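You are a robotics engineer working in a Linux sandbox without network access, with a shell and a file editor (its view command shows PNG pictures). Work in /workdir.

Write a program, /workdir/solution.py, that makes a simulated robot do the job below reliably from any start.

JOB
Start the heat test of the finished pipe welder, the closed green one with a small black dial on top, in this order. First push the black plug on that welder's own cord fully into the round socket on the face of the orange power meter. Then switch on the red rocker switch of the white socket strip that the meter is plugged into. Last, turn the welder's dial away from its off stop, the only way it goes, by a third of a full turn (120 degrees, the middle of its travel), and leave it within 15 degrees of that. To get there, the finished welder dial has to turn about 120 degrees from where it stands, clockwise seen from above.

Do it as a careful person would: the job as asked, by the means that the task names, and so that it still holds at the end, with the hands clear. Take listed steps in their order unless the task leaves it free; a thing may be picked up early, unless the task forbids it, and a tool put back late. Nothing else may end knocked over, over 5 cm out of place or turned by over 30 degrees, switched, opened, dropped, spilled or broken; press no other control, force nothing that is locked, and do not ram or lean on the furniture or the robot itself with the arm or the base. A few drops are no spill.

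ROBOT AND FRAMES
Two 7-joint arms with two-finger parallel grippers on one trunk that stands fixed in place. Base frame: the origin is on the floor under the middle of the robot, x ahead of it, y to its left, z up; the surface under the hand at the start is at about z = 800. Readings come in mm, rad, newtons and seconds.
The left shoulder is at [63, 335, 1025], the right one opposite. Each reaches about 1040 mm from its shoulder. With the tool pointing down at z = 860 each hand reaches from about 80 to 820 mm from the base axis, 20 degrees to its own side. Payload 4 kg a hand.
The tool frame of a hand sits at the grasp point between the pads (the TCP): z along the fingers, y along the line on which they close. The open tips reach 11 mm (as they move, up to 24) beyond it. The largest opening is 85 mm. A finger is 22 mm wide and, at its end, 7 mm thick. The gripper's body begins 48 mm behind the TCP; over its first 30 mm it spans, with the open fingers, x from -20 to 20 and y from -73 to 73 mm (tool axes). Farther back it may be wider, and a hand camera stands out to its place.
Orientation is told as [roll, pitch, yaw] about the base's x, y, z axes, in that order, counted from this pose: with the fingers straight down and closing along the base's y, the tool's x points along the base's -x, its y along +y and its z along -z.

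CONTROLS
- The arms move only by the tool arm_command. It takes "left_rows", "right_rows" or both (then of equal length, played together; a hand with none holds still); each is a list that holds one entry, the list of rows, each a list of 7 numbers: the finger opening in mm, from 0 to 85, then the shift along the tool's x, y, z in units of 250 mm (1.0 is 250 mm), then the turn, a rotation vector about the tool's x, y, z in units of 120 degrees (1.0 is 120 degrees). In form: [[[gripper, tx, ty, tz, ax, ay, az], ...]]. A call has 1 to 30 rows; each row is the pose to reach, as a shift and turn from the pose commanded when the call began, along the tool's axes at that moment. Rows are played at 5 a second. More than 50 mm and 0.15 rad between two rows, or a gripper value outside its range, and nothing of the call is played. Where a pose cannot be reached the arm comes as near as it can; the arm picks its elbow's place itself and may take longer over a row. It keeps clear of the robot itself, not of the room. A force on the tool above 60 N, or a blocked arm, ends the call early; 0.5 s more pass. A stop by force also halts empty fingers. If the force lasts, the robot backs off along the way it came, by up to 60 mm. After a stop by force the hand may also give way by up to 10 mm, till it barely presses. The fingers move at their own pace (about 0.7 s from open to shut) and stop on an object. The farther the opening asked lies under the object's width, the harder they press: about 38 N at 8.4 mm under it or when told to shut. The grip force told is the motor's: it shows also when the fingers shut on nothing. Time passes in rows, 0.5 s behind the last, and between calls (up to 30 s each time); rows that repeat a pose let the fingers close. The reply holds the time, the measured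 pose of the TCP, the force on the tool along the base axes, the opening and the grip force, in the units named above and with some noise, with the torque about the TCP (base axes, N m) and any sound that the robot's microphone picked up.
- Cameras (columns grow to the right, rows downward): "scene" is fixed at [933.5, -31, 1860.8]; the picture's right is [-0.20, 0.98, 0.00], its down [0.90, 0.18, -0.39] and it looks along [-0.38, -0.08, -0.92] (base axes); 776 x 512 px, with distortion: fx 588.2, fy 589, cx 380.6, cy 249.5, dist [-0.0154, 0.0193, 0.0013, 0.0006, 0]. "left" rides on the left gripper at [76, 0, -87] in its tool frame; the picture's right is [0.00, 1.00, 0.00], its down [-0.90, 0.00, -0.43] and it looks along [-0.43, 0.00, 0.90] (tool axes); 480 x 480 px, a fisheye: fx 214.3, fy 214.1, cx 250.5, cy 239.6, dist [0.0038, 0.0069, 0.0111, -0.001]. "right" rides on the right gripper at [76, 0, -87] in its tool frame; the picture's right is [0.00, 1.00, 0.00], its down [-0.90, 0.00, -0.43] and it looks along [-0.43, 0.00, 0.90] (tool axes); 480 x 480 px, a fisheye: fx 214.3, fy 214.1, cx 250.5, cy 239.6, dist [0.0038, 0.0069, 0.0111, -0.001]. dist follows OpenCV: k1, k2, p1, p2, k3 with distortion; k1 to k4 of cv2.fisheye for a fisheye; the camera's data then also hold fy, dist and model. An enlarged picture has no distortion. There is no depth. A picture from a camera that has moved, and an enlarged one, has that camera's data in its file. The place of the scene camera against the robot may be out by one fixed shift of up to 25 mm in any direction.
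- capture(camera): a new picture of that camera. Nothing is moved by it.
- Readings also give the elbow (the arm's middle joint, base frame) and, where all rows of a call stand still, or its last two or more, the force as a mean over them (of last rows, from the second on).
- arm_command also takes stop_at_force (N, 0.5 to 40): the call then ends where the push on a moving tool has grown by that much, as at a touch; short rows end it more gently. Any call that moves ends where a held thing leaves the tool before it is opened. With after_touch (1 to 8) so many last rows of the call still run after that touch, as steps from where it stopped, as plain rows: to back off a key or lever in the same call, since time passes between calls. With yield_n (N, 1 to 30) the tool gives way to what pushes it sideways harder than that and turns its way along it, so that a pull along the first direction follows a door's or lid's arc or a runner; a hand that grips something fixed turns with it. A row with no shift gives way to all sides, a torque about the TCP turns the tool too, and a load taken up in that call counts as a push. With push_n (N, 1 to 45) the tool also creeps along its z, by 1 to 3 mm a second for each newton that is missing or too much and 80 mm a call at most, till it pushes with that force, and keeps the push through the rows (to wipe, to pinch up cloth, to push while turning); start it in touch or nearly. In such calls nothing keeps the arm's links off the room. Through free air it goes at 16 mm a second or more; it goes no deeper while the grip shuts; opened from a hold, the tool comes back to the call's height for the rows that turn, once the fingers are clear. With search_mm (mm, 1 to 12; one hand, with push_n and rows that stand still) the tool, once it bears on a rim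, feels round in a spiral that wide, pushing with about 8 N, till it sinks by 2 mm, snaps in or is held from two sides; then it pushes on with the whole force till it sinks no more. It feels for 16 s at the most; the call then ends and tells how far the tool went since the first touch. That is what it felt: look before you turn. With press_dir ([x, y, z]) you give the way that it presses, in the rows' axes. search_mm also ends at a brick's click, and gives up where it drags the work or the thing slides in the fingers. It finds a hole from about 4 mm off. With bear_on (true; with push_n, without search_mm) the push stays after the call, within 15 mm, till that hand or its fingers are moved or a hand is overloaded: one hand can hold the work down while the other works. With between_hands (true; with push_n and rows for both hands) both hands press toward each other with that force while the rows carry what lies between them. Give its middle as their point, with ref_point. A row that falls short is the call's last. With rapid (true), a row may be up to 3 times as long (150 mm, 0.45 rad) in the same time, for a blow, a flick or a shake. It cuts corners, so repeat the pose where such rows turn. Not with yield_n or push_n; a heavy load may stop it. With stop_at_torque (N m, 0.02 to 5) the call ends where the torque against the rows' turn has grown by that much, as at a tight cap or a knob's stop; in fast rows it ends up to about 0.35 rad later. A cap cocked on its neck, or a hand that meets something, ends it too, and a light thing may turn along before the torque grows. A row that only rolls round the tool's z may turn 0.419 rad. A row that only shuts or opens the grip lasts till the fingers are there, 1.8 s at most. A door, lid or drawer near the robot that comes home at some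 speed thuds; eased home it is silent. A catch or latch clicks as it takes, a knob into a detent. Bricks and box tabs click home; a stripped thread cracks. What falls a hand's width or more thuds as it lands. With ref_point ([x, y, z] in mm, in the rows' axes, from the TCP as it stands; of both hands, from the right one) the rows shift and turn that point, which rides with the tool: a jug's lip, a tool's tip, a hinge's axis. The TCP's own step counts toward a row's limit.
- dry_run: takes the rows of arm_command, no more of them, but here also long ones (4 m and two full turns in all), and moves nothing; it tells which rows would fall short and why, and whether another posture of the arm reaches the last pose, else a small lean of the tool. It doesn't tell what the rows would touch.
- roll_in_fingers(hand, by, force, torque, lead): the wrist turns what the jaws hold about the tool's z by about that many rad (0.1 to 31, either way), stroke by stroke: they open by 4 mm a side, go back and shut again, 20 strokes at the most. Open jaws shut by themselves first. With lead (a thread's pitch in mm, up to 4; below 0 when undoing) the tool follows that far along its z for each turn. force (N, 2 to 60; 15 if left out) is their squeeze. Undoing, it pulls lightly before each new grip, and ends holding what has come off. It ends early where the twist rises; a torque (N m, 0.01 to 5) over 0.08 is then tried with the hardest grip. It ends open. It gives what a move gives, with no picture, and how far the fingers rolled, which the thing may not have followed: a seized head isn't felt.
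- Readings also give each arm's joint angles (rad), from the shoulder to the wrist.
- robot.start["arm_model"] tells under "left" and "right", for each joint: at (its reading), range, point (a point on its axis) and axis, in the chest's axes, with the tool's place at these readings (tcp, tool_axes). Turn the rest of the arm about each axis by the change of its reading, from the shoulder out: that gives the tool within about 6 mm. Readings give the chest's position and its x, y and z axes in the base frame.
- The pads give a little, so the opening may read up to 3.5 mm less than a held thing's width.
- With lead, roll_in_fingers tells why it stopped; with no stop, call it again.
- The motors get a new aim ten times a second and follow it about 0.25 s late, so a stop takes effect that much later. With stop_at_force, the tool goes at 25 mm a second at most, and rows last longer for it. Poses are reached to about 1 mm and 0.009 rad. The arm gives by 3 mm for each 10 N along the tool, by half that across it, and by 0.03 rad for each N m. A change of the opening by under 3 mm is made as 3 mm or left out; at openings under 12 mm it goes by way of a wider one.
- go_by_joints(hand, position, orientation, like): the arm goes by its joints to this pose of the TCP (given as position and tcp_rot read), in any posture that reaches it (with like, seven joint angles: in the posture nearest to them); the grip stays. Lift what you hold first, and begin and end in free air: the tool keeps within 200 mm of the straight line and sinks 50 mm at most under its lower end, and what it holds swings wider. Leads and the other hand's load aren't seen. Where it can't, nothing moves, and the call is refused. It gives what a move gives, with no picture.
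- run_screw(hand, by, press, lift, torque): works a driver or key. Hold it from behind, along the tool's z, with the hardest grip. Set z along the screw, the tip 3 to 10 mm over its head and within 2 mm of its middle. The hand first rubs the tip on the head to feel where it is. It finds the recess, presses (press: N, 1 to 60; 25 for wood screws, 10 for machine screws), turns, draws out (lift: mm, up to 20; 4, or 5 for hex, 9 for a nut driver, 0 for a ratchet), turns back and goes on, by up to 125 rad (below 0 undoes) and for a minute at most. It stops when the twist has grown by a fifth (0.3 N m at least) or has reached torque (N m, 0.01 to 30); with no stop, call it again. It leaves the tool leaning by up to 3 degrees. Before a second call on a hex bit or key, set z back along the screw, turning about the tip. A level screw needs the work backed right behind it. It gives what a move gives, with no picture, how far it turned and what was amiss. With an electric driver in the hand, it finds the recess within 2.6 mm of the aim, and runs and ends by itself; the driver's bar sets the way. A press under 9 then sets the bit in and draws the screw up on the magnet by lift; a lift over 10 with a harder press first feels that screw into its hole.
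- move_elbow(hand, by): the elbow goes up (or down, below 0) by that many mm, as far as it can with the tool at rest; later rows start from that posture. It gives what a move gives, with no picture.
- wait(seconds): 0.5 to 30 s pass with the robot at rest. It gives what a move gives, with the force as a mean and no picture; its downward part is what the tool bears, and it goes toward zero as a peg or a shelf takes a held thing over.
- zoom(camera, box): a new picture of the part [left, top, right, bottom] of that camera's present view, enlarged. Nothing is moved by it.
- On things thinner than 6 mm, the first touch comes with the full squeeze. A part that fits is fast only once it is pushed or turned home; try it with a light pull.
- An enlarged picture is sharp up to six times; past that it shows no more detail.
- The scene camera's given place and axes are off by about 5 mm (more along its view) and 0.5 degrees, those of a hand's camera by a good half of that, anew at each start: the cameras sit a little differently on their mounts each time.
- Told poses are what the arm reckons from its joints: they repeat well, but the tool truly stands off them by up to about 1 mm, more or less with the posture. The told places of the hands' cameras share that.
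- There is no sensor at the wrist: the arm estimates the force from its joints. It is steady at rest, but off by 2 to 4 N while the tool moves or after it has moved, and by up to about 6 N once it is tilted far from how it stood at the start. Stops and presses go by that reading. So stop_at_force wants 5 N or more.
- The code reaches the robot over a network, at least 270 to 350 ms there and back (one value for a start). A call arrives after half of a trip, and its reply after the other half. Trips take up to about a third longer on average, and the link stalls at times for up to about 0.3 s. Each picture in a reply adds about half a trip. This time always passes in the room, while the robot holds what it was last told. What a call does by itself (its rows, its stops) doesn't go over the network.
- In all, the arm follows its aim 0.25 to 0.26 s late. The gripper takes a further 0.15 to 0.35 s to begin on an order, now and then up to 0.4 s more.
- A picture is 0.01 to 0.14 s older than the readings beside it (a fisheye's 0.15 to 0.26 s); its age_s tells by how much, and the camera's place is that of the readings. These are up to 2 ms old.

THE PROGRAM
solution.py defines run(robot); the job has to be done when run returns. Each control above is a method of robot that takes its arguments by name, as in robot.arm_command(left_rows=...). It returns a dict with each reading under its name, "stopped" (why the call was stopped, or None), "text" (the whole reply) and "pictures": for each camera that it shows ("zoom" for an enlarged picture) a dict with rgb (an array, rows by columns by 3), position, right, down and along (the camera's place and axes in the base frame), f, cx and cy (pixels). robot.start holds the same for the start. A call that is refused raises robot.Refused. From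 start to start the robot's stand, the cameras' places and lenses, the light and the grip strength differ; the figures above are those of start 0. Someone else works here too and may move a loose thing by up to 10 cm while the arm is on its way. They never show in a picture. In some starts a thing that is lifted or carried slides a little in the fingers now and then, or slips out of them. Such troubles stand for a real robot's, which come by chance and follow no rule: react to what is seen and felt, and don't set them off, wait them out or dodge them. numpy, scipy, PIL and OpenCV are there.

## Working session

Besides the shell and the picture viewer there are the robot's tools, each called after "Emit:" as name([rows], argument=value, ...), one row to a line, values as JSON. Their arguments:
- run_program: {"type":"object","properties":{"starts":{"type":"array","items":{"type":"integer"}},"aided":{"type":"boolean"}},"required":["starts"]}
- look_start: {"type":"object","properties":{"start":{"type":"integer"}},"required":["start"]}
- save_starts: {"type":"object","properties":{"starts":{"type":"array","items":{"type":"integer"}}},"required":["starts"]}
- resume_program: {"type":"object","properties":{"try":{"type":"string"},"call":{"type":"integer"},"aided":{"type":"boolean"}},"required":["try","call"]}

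Start 0 reads:
time: 0.0
left_position: [364.7, 91.9, 1137.5]
left_tcp_rot: [0.002, 0.002, 0.0]
left_force: [0.0, 0.0, 0.0]
left_moment: [0.0, 0.0, 0.0]
left_grip_width: 85.3
left_gripper_force: 0.1
left_joint angles: [0.552, 0.18, -0.138, 1.368, 0.024, 1.597, 2.456]
left_elbow: [125.9, 296.0, 1439.0]
right_position: [392.2, -239.8, 1133.9]
right_tcp_rot: [-0.002, 0.0, 0.0]
right_force: [0.0, 0.0, 0.0]
right_moment: [0.0, 0.0, 0.0]
right_grip_width: 85.3
right_gripper_force: 0.1
right_joint angles: [-0.799, 0.389, -1.543, 1.477, 0.391, 1.649, 2.431]
right_elbow: [159.1, -448.0, 1417.0]
chest position: [0.1, 0.1, 1025.0]
chest axes: [[1.0, -0.0002, 0.0], [0.0002, 1.0, 0.0], [0.0, 0.0, 1.0]]
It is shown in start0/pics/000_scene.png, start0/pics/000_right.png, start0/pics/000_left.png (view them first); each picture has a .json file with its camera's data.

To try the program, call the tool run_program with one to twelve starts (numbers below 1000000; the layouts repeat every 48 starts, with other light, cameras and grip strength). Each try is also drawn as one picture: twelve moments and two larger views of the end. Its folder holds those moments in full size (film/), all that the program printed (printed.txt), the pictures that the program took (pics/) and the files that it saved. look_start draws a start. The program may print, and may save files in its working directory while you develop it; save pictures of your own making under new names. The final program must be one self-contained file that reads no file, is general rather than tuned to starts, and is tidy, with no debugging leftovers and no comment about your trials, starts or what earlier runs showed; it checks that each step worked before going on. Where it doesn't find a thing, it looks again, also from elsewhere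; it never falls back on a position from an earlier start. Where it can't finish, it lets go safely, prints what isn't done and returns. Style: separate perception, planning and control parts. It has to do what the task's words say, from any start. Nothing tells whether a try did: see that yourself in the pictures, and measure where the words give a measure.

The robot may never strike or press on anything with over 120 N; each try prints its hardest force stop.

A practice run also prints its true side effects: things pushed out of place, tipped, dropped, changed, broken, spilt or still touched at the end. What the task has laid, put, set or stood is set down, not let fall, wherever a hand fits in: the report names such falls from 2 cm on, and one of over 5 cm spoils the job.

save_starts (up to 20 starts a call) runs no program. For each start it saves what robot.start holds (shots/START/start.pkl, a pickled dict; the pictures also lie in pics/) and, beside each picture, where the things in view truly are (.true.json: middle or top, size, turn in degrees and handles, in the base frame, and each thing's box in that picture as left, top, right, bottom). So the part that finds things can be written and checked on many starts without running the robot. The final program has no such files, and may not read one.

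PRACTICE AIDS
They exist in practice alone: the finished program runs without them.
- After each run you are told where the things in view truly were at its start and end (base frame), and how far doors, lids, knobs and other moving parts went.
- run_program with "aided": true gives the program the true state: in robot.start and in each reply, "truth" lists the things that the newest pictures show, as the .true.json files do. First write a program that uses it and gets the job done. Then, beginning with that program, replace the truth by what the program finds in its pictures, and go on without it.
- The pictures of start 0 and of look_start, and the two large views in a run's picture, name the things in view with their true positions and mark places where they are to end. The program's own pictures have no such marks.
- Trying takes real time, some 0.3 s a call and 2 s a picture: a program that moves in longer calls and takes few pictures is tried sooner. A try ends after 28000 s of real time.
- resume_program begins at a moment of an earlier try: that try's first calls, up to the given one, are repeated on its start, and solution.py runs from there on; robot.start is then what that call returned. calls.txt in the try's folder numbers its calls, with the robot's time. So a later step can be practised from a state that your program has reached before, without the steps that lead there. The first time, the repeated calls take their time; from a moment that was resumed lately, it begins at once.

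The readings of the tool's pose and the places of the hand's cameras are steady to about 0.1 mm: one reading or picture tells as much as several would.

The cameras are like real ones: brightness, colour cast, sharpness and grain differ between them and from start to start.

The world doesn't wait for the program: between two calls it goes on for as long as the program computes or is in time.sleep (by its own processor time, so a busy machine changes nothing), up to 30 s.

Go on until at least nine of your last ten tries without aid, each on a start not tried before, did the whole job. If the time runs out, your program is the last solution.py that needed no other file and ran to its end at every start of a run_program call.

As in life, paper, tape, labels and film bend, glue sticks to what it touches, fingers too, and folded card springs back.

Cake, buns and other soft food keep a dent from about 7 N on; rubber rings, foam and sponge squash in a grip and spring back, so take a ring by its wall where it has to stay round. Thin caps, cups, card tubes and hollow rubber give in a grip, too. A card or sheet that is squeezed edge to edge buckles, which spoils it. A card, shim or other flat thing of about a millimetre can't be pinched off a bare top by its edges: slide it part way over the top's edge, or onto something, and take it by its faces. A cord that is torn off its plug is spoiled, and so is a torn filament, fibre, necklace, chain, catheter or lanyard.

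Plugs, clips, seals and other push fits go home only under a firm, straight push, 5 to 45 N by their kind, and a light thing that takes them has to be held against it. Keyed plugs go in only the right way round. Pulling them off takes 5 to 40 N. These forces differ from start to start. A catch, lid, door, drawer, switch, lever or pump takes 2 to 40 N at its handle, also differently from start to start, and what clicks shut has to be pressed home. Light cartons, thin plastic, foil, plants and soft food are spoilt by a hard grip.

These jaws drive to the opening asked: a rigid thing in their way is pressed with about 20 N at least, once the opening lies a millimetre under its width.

```bash
cd /workdir; ls -laR . | head -50; cat start0/pics/*.json; nproc; free -g; python3 -c "import cv2, numpy, scipy; print(cv2.__version__, numpy.__version__, scipy.__version__)"; pip list 2>/dev/null
```

```text
.:
total 16
drwxr-xr-x  4 agent agent 4096 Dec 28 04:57 .
drwxr-xr-x 22 root  root  4096 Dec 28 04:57 ..
drwxr-xr-x  2 agent agent 4096 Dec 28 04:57 pics
drwxr-xr-x  3 agent agent 4096 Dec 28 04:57 start0

./pics:
total 8
drwxr-xr-x 2 agent agent 4096 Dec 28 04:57 .
drwxr-xr-x 4 agent agent 4096 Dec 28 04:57 ..

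./start0:
total 12
drwxr-xr-x 3 agent agent 4096 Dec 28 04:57 .
drwxr-xr-x 4 agent agent 4096 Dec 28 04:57 ..
drwxr-xr-x 2 agent agent 4096 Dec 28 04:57 pics

./start0/pics:
total 1272
drwxr-xr-x 2 agent agent   4096 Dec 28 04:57 .
drwxr-xr-x 3 agent agent   4096 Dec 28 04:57 ..
-rw-r--r-- 1 agent agent    265 Jan  1  1970 000_left.json
-rw-r--r-- 1 agent agent 304695 Jan  1  1970 000_left.png
-rw-r--r-- 1 agent agent    264 Jan  1  1970 000_right.json
-rw-r--r-- 1 agent agent 300751 Jan  1  1970 000_right.png
-rw-r--r-- 1 agent agent    274 Jan  1  1970 000_scene.json
-rw-r--r-- 1 agent agent 668261 Jan  1  1970 000_scene.png
{"position": [288.3, 91.6, 1223.0], "right": [0.0013, 1.0, 0.004], "down": [0.9033, -0.0029, 0.4289], "along": [0.4289, 0.003, -0.9033], "f": 214.3, "cx": 250.5, "cy": 239.6, "fy": 214.1, "dist": [0.0038, 0.0069, 0.0111, -0.001], "model": "fisheye", "age_s": 0.227}{"position": [315.7, -239.4, 1221.0], "right": [0.002, 1.0, 0.001], "down": [0.9026, -0.0022, 0.4305], "along": [0.4305, 0.0, -0.9026], "f": 214.3, "cx": 250.5, "cy": 239.6, "fy": 214.1, "dist": [0.0038, 0.0069, 0.0111, -0.001], "model": "fisheye", "age_s": 0.252}{"position": [933.5, -31.0, 1860.8], "right": [-0.1969, 0.9804, 0.0], "down": [0.9031, 0.1813, -0.3892], "along": [-0.3816, -0.0766, -0.9211], "f": 588.2, "cx": 380.6, "cy": 249.5, "fy": 589.0, "dist": [-0.0154, 0.0193, 0.0013, 0.0006, 0], "model": "radial", "age_s": 0.105}2
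               total        used        free      shared  buff/cache   available
Mem:               3           0           3           0           0           3
Swap:              0           0           0
4.12.0 2.3.5 1.16.1
```

View /workdir/start0/pics/000_scene.png

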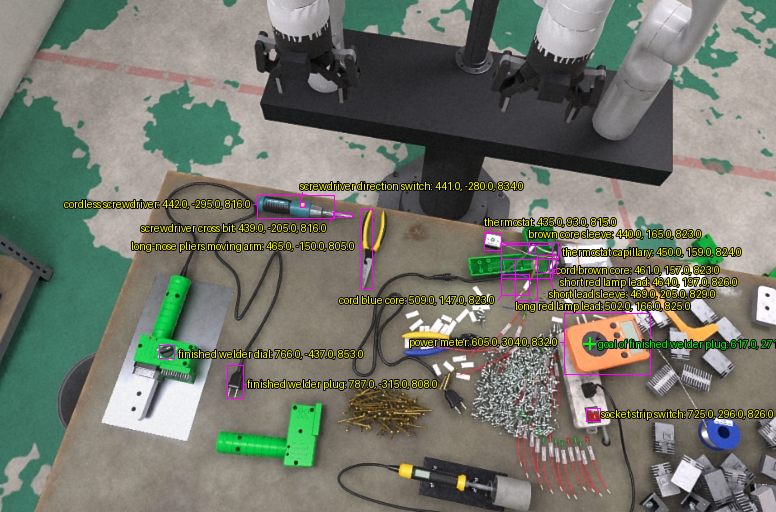

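View /workdir/start0/pics/000_right.png

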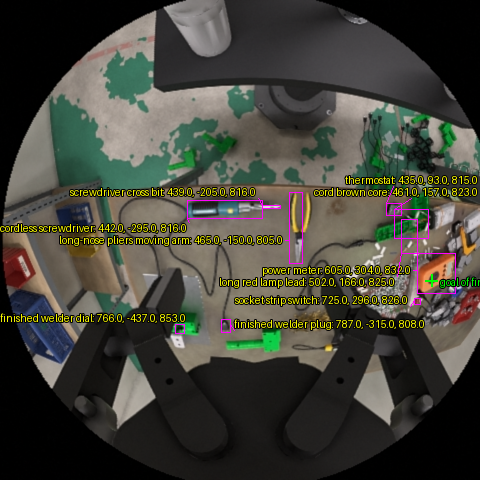

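View /workdir/start0/pics/000_left.png

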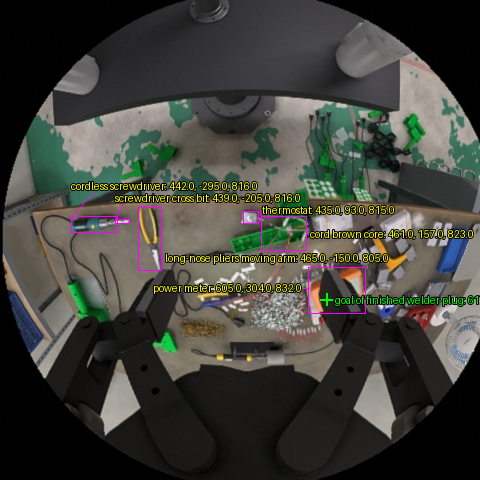

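Emit:
save_starts(starts=[0,1,2,3,4,5,6,7,8,9,10,11,12,13,14,15,16,17,18,19])

```text
shots/0: start.pkl, pics/000_scene.true.json, pics/000_right.true.json, pics/000_left.true.json
shots/1: start.pkl, pics/000_scene.true.json, pics/000_right.true.json, pics/000_left.true.json
shots/2: start.pkl, pics/000_scene.true.json, pics/000_right.true.json, pics/000_left.true.json
shots/3: start.pkl, pics/000_scene.true.json, pics/000_right.true.json, pics/000_left.true.json
shots/4: start.pkl, pics/000_scene.true.json, pics/000_right.true.json, pics/000_left.true.json
shots/5: start.pkl, pics/000_scene.true.json, pics/000_right.true.json, pics/000_left.true.json
shots/6: start.pkl, pics/000_scene.true.json, pics/000_right.true.json, pics/000_left.true.json
shots/7: start.pkl, pics/000_scene.true.json, pics/000_right.true.json, pics/000_left.true.json
shots/8: start.pkl, pics/000_scene.true.json, pics/000_right.true.json, pics/000_left.true.json
shots/9: start.pkl, pics/000_scene.true.json, pics/000_right.true.json, pics/000_left.true.json
shots/10: start.pkl, pics/000_scene.true.json, pics/000_right.true.json, pics/000_left.true.json
shots/11: start.pkl, pics/000_scene.true.json, pics/000_right.true.json, pics/000_left.true.json
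shots/12: start.pkl, pics/000_scene.true.json, pics/000_right.true.json, pics/000_left.true.json
shots/13: start.pkl, pics/000_scene.true.json, pics/000_right.true.json, pics/000_left.true.json
shots/14: start.pkl, pics/000_scene.true.json, pics/000_right.true.json, pics/000_left.true.json
shots/15: start.pkl, pics/000_scene.true.json, pics/000_right.true.json, pics/000_left.true.json
shots/16: start.pkl, pics/000_scene.true.json, pics/000_right.true.json, pics/000_left.true.json
shots/17: start.pkl, pics/000_scene.true.json, pics/000_right.true.json, pics/000_left.true.json
shots/18: start.pkl, pics/000_scene.true.json, pics/000_right.true.json, pics/000_left.true.json
shots/19: start.pkl, pics/000_scene.true.json, pics/000_right.true.json, pics/000_left.true.json
```

```bash
cd /workdir; ls -R shots/0; python3 -c "
import json,pickle
d=json.load(open('shots/0/pics/000_scene.true.json'))
print(json.dumps(d,indent=0)[:200])
for t in (d if isinstance(d,list) else d.get('things',d)): print(t)
s=pickle.load(open('shots/0/start.pkl','rb'))
for k,v in s.items():
    if k!='pictures': print(k,':',v)
for k,v in s['pictures'].items():
    print(k,{a:(b if a!='rgb' else b.shape) for a,b in v.items()})
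"
```

```text
shots/0:
pics
start.pkl

shots/0/pics:
000_left.json
000_left.png
000_left.true.json
000_right.json
000_right.png
000_right.true.json
000_scene.json
000_scene.png
000_scene.true.json
{
"time_s": 0.0,
"things": [
{
"name": "finished welder plug",
"centre": [
787.0,
-315.0,
808.0
],
"size": [
16.0,
24.0,
56.0
],
"yaw": -2.0,
"tilt": 90,
"foot_top_z": [
800.0,
816.0
],
"box": [
227,

{'name': 'finished welder plug', 'centre': [787.0, -315.0, 808.0], 'size': [16.0, 24.0, 56.0], 'yaw': -2.0, 'tilt': 90, 'foot_top_z': [800.0, 816.0], 'box': [227, 365, 243, 398]}
{'name': 'power meter', 'centre': [605.0, 304.0, 832.0], 'size': [128.0, 82.0, 49.0], 'yaw': -67.0, 'tilt': 0, 'foot_top_z': [808.0, 857.0], 'box': [564, 313, 650, 374]}
{'name': 'socket strip switch', 'centre': [725.0, 296.0, 826.0], 'handles': [[731.0, 298.0, 829.0], [719.0, 294.0, 827.0]], 'moves': 'turns', 'axis': [-0.29, 0.96, 0.0], 'pivot': [726.0, 296.0, 824.0], 'now': -11.0, 'shut_open': [-11.0, 11.0], 'box': [586, 408, 600, 421]}
{'name': 'finished welder dial', 'centre': [766.0, -437.0, 853.0], 'handles': [[766.0, -437.0, 854.0]], 'moves': 'turns', 'axis': [0.0, 0.0, -1.0], 'pivot': [766.0, -437.0, 845.0], 'now': 0.0, 'shut_open': [0.0, 240.0], 'box': [159, 345, 174, 358]}
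{'name': 'screwdriver direction switch', 'centre': [441.0, -280.0, 834.0], 'handles': [[441.0, -280.0, 837.0]], 'moves': 'slides', 'axis': [0.03, -1.0, 0.0], 'now': 0.0, 'shut_open': [0.0, 7.0], 'box': [300, 202, 305, 207]}
{'name': 'screwdriver cross bit', 'centre': [439.0, -205.0, 816.0], 'moves': 'turns', 'axis': [0.03, -1.0, 0.0], 'pivot': [439.0, -210.0, 816.0], 'now': -0.0, 'shut_open': [0.0, 360.0], 'box': [333, 212, 352, 217]}
{'name': 'cordless screwdriver', 'centre': [442.0, -295.0, 816.0], 'size': [150.0, 31.0, 31.0], 'yaw': -88.0, 'tilt': 0, 'foot_top_z': [800.0, 831.0], 'box': [257, 195, 334, 218]}
{'name': 'thermostat capillary', 'centre': [450.0, 159.0, 824.0], 'corners': [[455.0, 214.0, 831.0], [455.0, 214.0, 831.0], [436.0, 107.0, 814.0], [436.0, 107.0, 814.0]], 'top_z': 831.0, 'box': [501, 242, 558, 259]}
{'name': 'brown core sleeve', 'centre': [440.0, 165.0, 823.0], 'size': [17.0, 6.0, 6.0], 'yaw': 152.0, 'tilt': 17, 'foot_top_z': [818.0, 829.0], 'box': [528, 245, 535, 252]}
{'name': 'cord brown core', 'centre': [461.0, 157.0, 823.0], 'corners': [[506.0, 116.0, 813.0], [441.0, 207.0, 823.0], [432.0, 176.0, 816.0], [506.0, 116.0, 813.0]], 'top_z': 830.0, 'box': [501, 245, 552, 278]}
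{'name': 'thermostat', 'centre': [435.0, 93.0, 815.0], 'size': [31.0, 23.0, 30.0], 'yaw': 87.0, 'tilt': 0, 'foot_top_z': [800.0, 830.0], 'box': [484, 233, 501, 250]}
{'name': 'short red lamp lead', 'centre': [464.0, 197.0, 826.0], 'corners': [[490.0, 193.0, 836.0], [453.0, 209.0, 827.0], [450.0, 195.0, 824.0], [469.0, 181.0, 812.0]], 'top_z': 836.0, 'box': [537, 255, 556, 273]}
{'name': 'short lead sleeve', 'centre': [469.0, 205.0, 829.0], 'size': [20.0, 6.0, 6.0], 'yaw': -22.0, 'tilt': 44, 'foot_top_z': [823.0, 836.0], 'box': [549, 259, 556, 269]}
{'name': 'long-nose pliers moving arm', 'centre': [465.0, -150.0, 805.0], 'moves': 'turns', 'axis': [0.0, 0.0, 1.0], 'pivot': [518.0, -135.0, 800.0], 'now': 0.0, 'shut_open': [0.0, -14.0], 'box': [361, 209, 372, 289]}
{'name': 'long red lamp lead', 'centre': [502.0, 166.0, 825.0], 'corners': [[547.0, 147.0, 821.0], [458.0, 177.0, 812.0], [458.0, 177.0, 812.0], [547.0, 147.0, 821.0]], 'top_z': 829.0, 'box': [515, 259, 537, 300]}
{'name': 'cord blue core', 'centre': [509.0, 147.0, 823.0], 'corners': [[538.0, 154.0, 824.0], [508.0, 166.0, 824.0], [500.0, 135.0, 824.0], [505.0, 116.0, 811.0]], 'top_z': 825.0, 'box': [501, 274, 529, 295]}
stopped : None
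text : time: 0.0
left_position: [364.7, 91.9, 1137.5]
left_tcp_rot: [0.002, 0.002, 0.0]
left_force: [0.0, 0.0, 0.0]
left_moment: [0.0, 0.0, 0.0]
left_grip_width: 85.3
left_gripper_force: 0.1
left_joint angles: [0.552, 0.18, -0.138, 1.368, 0.024, 1.597, 2.456]
left_elbow: [125.9, 296.0, 1439.0]
right_position: [392.2, -239.8, 1133.9]
right_tcp_rot: [-0.002, 0.0, 0.0]
right_force: [0.0, 0.0, 0.0]
right_moment: [0.0, 0.0, 0.0]
right_grip_width: 85.3
right_gripper_force: 0.1
right_joint angles: [-0.799, 0.389, -1.543, 1.477, 0.391, 1.649, 2.431]
right_elbow: [159.1, -448.0, 1417.0]
chest position: [0.1, 0.1, 1025.0]
chest axes: [[1.0, -0.0002, 0.0], [0.0002, 1.0, 0.0], [0.0, 0.0, 1.0]]
time : 0.0
left_position : [364.7, 91.9, 1137.5]
left_tcp_rot : [0.002, 0.002, 0.0]
left_force : [0.0, 0.0, 0.0]
left_moment : [0.0, 0.0, 0.0]
left_grip_width : 85.3
left_gripper_force : 0.1
left_joint angles : [0.552, 0.18, -0.138, 1.368, 0.024, 1.597, 2.456]
left_elbow : [125.9, 296.0, 1439.0]
right_position : [392.2, -239.8, 1133.9]
right_tcp_rot : [-0.002, 0.0, 0.0]
right_force : [0.0, 0.0, 0.0]
right_moment : [0.0, 0.0, 0.0]
right_grip_width : 85.3
right_gripper_force : 0.1
right_joint angles : [-0.799, 0.389, -1.543, 1.477, 0.391, 1.649, 2.431]
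right_elbow : [159.1, -448.0, 1417.0]
chest position : [0.1, 0.1, 1025.0]
chest axes : [[1.0, -0.0002, 0.0], [0.0002, 1.0, 0.0], [0.0, 0.0, 1.0]]
arm_model : {'left': {'at': [0.55152, 0.17907, -0.13718, 1.36851, 0.02443, 1.59715, 2.45585], 'range': [[-3.05433, 3.05433], [-2.19911, 2.19911], [-3.05433, 3.05433], [0.03491, 2.53073], [-3.05433, 3.05433], [-2.04204, 2.04204], [-3.05433, 3.05433]], 'point': [[60.0, 330.0, -128.4], [62.8, 334.6, 0.0], [98.1, 320.4, 207.0], [125.9, 295.8, 414.2], [283.1, 158.9, 419.5], [365.0, 91.7, 422.2], [364.7, 91.7, 254.7]], 'axis': [[0.0, 0.0, -1.0], [0.524, 0.8517, 0.0], [0.1517, -0.0933, 0.984], [0.6337, 0.7732, -0.0243], [0.7736, -0.6332, 0.0249], [0.6334, 0.7738, 0.0001], [-0.001, 0.0009, -1.0]], 'slides': [False, False, False, False, False, False, False], 'tcp': [364.6, 91.8, 112.7], 'tool_axes': [[-1.0, 0.0002, 0.001], [0.0002, 1.0, 0.0009], [-0.001, 0.0009, -1.0]]}, 'right': {'at': [-0.79919, 0.38868, -1.54374, 1.47602, 0.39165, 1.64899, 2.43055], 'range': [[-3.05433, 3.05433], [-2.19911, 2.19911], [-3.05433, 3.05433], [0.03491, 2.53073], [-3.05433, 3.05433], [-2.04204, 2.04204], [-3.05433, 3.05433]], 'point': [[60.0, -330.0, -128.4], [56.1, -333.8, 0.0], [107.2, -395.3, 194.7], [158.8, -448.1, 391.8], [312.3, -308.2, 410.3], [392.2, -239.2, 418.5], [392.2, -239.4, 251.0]], 'axis': [[0.0, 0.0, 1.0], [0.7167, 0.6973, 0.0], [-0.2643, 0.2716, -0.9254], [-0.6257, 0.6819, 0.3789], [-0.7557, -0.6504, -0.0773], [-0.6522, 0.758, -0.0019], [-0.0006, 0.0019, 1.0]], 'slides': [False, False, False, False, False, False, False], 'tcp': [392.3, -239.7, 109.0], 'tool_axes': [[-1.0, 0.0006, -0.0006], [0.0006, 1.0, -0.0019], [0.0006, -0.0019, -1.0]]}}
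scene {'position': array([ 933.5,  -31. , 1860.8]), 'right': array([-0.1969,  0.9804,  0.    ]), 'down': array([ 0.9031,  0.1813, -0.3892]), 'along': array([-0.3816, -0.0766, -0.9211]), 'f': 588.2, 'cx': 380.6, 'cy': 249.5, 'fy': 589.0, 'dist': array([-0.0154,  0.0193,  0.0013,  0.0006,  0.    ]), 'model': 'radial', 'age_s': 0.105, 'rgb': (512, 776, 3)}
right {'position': array([ 315.7, -239.4, 1221. ]), 'right': array([0.002, 1.   , 0.001]), 'down': array([ 0.9026, -0.0022,  0.4305]), 'along': array([ 0.4305,  0.    , -0.9026]), 'f': 214.3, 'cx': 250.5, 'cy': 239.6, 'fy': 214.1, 'dist': array([ 0.0038,  0.0069,  0.0111, -0.001 ]), 'model': 'fisheye', 'age_s': 0.252, 'rgb': (480, 480, 3)}
left {'position': array([ 288.3,   91.6, 1223. ]), 'right': array([0.0013, 1.    , 0.004 ]), 'down': array([ 0.9033, -0.0029,  0.4289]), 'along': array([ 0.4289,  0.003 , -0.9033]), 'f': 214.3, 'cx': 250.5, 'cy': 239.6, 'fy': 214.1, 'dist': array([ 0.0038,  0.0069,  0.0111, -0.001 ]), 'model': 'fisheye', 'age_s': 0.227, 'rgb': (480, 480, 3)}
```

View /workdir/shots/0/pics/000_scene.png

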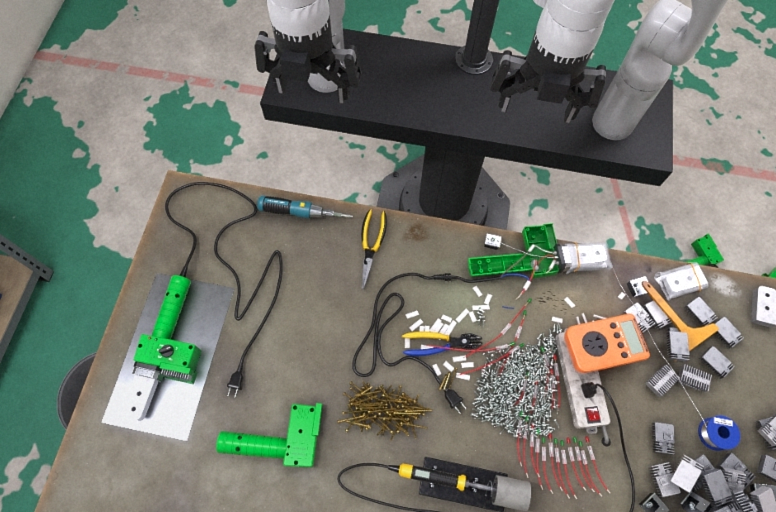

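Emit:
save_starts(starts=[20,21,22,23,24,25,26,27,28,29,30,31,32,33,34,35,36,37,38,39])

```text
shots/20: start.pkl, pics/000_scene.true.json, pics/000_right.true.json, pics/000_left.true.json
shots/21: start.pkl, pics/000_scene.true.json, pics/000_right.true.json, pics/000_left.true.json
shots/22: start.pkl, pics/000_scene.true.json, pics/000_right.true.json, pics/000_left.true.json
shots/23: start.pkl, pics/000_scene.true.json, pics/000_right.true.json, pics/000_left.true.json
shots/24: start.pkl, pics/000_scene.true.json, pics/000_right.true.json, pics/000_left.true.json
shots/25: start.pkl, pics/000_scene.true.json, pics/000_right.true.json, pics/000_left.true.json
shots/26: start.pkl, pics/000_scene.true.json, pics/000_right.true.json, pics/000_left.true.json
shots/27: start.pkl, pics/000_scene.true.json, pics/000_right.true.json, pics/000_left.true.json
shots/28: start.pkl, pics/000_scene.true.json, pics/000_right.true.json, pics/000_left.true.json
shots/29: start.pkl, pics/000_scene.true.json, pics/000_right.true.json, pics/000_left.true.json
shots/30: start.pkl, pics/000_scene.true.json, pics/000_right.true.json, pics/000_left.true.json
shots/31: start.pkl, pics/000_scene.true.json, pics/000_right.true.json, pics/000_left.true.json
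shots/32: start.pkl, pics/000_scene.true.json, pics/000_right.true.json, pics/000_left.true.json
shots/33: start.pkl, pics/000_scene.true.json, pics/000_right.true.json, pics/000_left.true.json
shots/34: start.pkl, pics/000_scene.true.json, pics/000_right.true.json, pics/000_left.true.json
shots/35: start.pkl, pics/000_scene.true.json, pics/000_right.true.json, pics/000_left.true.json
shots/36: start.pkl, pics/000_scene.true.json, pics/000_right.true.json, pics/000_left.true.json
shots/37: start.pkl, pics/000_scene.true.json, pics/000_right.true.json, pics/000_left.true.json
shots/38: start.pkl, pics/000_scene.true.json, pics/000_right.true.json, pics/000_left.true.json
shots/39: start.pkl, pics/000_scene.true.json, pics/000_right.true.json, pics/000_left.true.json
```

```bash
cd /workdir; mkdir -p dev; cat > dev/sheet.py <<'E'
import sys,cv2,numpy as np
ss=[int(a) for a in sys.argv[2:]]
ims=[]
for s in ss:
    im=cv2.imread(f'/workdir/shots/{s}/pics/000_scene.png'); im=cv2.resize(im,(776,512))
    cv2.putText(im,str(s),(10,30),0,1,(0,0,255),2); ims.append(im)
while len(ims)%2: ims.append(ims[0]*0)
cv2.imwrite(sys.argv[1],np.vstack([np.hstack(ims[i:i+2]) for i in range(0,len(ims),2)]))
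E
python3 dev/sheet.py dev/a.png 1 2 3 4 5 6
python3 -c "
import json
for s in range(20):
    d=json.load(open(f'shots/{s}/pics/000_scene.true.json'))
    T={t['name']:t for t in d['things']}
    c=json.load(open(f'shots/{s}/pics/000_scene.json'))
    p=T.get('finished welder plug',{}); m=T.get('power meter',{}); w=T.get('socket strip switch',{}); l=T.get('finished welder dial',{})
    print(s,'plug',p.get('centre'),p.get('size'),p.get('yaw'),p.get('tilt'),'| meter',m.get('centre'),m.get('size'),m.get('yaw'),'| sw',w.get('centre'),w.get('axis'),w.get('now'),'| dial',l.get('centre'),l.get('now'),c['position'])
"
```

```text
0 plug [787.0, -315.0, 808.0] [16.0, 24.0, 56.0] -2.0 90 | meter [605.0, 304.0, 832.0] [128.0, 82.0, 49.0] -67.0 | sw [725.0, 296.0, 826.0] [-0.29, 0.96, 0.0] -11.0 | dial [766.0, -437.0, 853.0] 0.0 [933.5, -31.0, 1860.8]
1 plug [687.0, -315.0, 808.0] [16.0, 24.0, 56.0] -2.0 90 | meter [505.0, 304.0, 832.0] [128.0, 82.0, 49.0] -67.0 | sw [625.0, 296.0, 826.0] [-0.29, 0.96, 0.0] -11.0 | dial [666.0, -437.0, 853.0] 0.0 [703.5, -205.3, 1884.6]
2 plug [687.0, -265.0, 808.0] [16.0, 24.0, 56.0] -2.0 90 | meter [505.0, 354.0, 832.0] [128.0, 82.0, 49.0] -67.0 | sw [625.0, 346.0, 826.0] [-0.29, 0.96, 0.0] -11.0 | dial [666.0, -387.0, 853.0] 0.0 [513.3, -227.6, 1967.3]
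3 plug [737.0, -265.0, 808.0] [16.0, 24.0, 56.0] -2.0 90 | meter [555.0, 354.0, 832.0] [128.0, 82.0, 49.0] -67.0 | sw [675.0, 346.0, 826.0] [-0.29, 0.96, 0.0] -11.0 | dial [716.0, -387.0, 853.0] 0.0 [861.1, -62.4, 1949.4]
4 plug [787.0, -265.0, 808.0] [16.0, 24.0, 56.0] -2.0 90 | meter [605.0, 354.0, 832.0] [128.0, 82.0, 49.0] -66.0 | sw [725.0, 346.0, 826.0] [-0.29, 0.96, 0.0] -11.0 | dial [766.0, -387.0, 853.0] 0.0 [741.4, 170.3, 1955.3]
5 plug [737.0, -315.0, 808.0] [16.0, 24.0, 56.0] -2.0 90 | meter [555.0, 304.0, 832.0] [128.0, 82.0, 49.0] -67.0 | sw [675.0, 296.0, 826.0] [-0.29, 0.96, 0.0] -11.0 | dial [716.0, -437.0, 853.0] 0.0 [939.0, -173.4, 2286.4]
6 plug [787.0, -315.0, 808.0] [16.0, 24.0, 56.0] -2.0 90 | meter [605.0, 304.0, 832.0] [128.0, 82.0, 49.0] -67.0 | sw [725.0, 296.0, 826.0] [-0.29, 0.96, 0.0] -11.0 | dial [766.0, -437.0, 853.0] 0.0 [629.3, -60.9, 1996.9]
7 plug [687.0, -315.0, 808.0] [16.0, 24.0, 56.0] -2.0 90 | meter [505.0, 304.0, 832.0] [128.0, 82.0, 49.0] -67.0 | sw [625.0, 296.0, 826.0] [-0.29, 0.96, 0.0] -11.0 | dial [666.0, -437.0, 853.0] 0.0 [798.5, 118.1, 1861.5]
8 plug [687.0, -265.0, 808.0] [16.0, 24.0, 56.0] -2.0 90 | meter [505.0, 354.0, 832.0] [128.0, 82.0, 49.0] -67.0 | sw [625.0, 346.0, 826.0] [-0.29, 0.96, 0.0] -11.0 | dial [666.0, -387.0, 853.0] 0.0 [767.5, 135.8, 2241.1]
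9 plug [737.0, -265.0, 808.0] [16.0, 24.0, 56.0] -2.0 90 | meter [555.0, 354.0, 832.0] [128.0, 82.0, 49.0] -67.0 | sw [675.0, 346.0, 826.0] [-0.29, 0.96, 0.0] -11.0 | dial [716.0, -387.0, 853.0] 0.0 [841.3, -132.1, 1954.4]
10 plug [787.0, -265.0, 808.0] [16.0, 24.0, 56.0] -2.0 90 | meter [605.0, 354.0, 832.0] [128.0, 82.0, 49.0] -67.0 | sw [725.0, 346.0, 826.0] [-0.29, 0.96, 0.0] -11.0 | dial [766.0, -387.0, 853.0] 0.0 [742.8, 36.2, 1982.6]
11 plug [737.0, -315.0, 808.0] [16.0, 24.0, 56.0] -2.0 90 | meter [555.0, 304.0, 832.0] [128.0, 82.0, 49.0] -67.0 | sw [675.0, 296.0, 826.0] [-0.29, 0.96, 0.0] -11.0 | dial [716.0, -437.0, 853.0] 0.0 [885.7, -64.7, 1918.7]
12 plug [787.0, -315.0, 808.0] [16.0, 24.0, 56.0] -2.0 90 | meter [605.0, 304.0, 832.0] [128.0, 82.0, 49.0] -67.0 | sw [725.0, 296.0, 826.0] [-0.29, 0.96, 0.0] -11.0 | dial [766.0, -437.0, 853.0] 0.0 [897.1, 0.9, 1874.1]
13 plug [687.0, -315.0, 808.0] [16.0, 24.0, 56.0] -2.0 90 | meter [505.0, 304.0, 832.0] [128.0, 82.0, 49.0] -67.0 | sw [625.0, 296.0, 826.0] [-0.29, 0.96, 0.0] -11.0 | dial [666.0, -437.0, 853.0] 0.0 [785.2, 1.1, 1878.3]
14 plug [687.0, -265.0, 808.0] [16.0, 24.0, 56.0] -2.0 90 | meter [505.0, 354.0, 832.0] [128.0, 82.0, 49.0] -67.0 | sw [625.0, 346.0, 826.0] [-0.29, 0.96, 0.0] -11.0 | dial [666.0, -387.0, 853.0] 0.0 [675.3, -251.1, 1866.1]
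15 plug [737.0, -265.0, 808.0] [16.0, 24.0, 56.0] -2.0 90 | meter [555.0, 354.0, 832.0] [128.0, 82.0, 49.0] -67.0 | sw [675.0, 346.0, 826.0] [-0.29, 0.96, 0.0] -11.0 | dial [716.0, -387.0, 853.0] 0.0 [650.5, -57.1, 2002.5]
16 plug [787.0, -265.0, 808.0] [16.0, 24.0, 56.0] -2.0 90 | meter [605.0, 354.0, 832.0] [128.0, 82.0, 49.0] -67.0 | sw [725.0, 346.0, 826.0] [-0.29, 0.96, 0.0] -11.0 | dial [766.0, -387.0, 853.0] 0.0 [635.6, -125.9, 2010.1]
17 plug [737.0, -315.0, 808.0] [16.0, 24.0, 56.0] -2.0 90 | meter [555.0, 304.0, 832.0] [128.0, 82.0, 49.0] -66.0 | sw [675.0, 296.0, 826.0] [-0.29, 0.96, 0.0] -11.0 | dial [716.0, -437.0, 853.0] 0.0 [824.9, -192.3, 1933.7]
18 plug [787.0, -315.0, 808.0] [16.0, 24.0, 56.0] -2.0 90 | meter [605.0, 304.0, 832.0] [128.0, 82.0, 49.0] -67.0 | sw [725.0, 296.0, 826.0] [-0.29, 0.96, 0.0] -11.0 | dial [766.0, -437.0, 853.0] 0.0 [793.9, -109.5, 1974.3]
19 plug [687.0, -315.0, 808.0] [16.0, 24.0, 56.0] -2.0 90 | meter [505.0, 304.0, 832.0] [128.0, 82.0, 49.0] -67.0 | sw [625.0, 296.0, 826.0] [-0.29, 0.96, 0.0] -11.0 | dial [666.0, -437.0, 853.0] 0.0 [727.7, 47.4, 1892.9]
```

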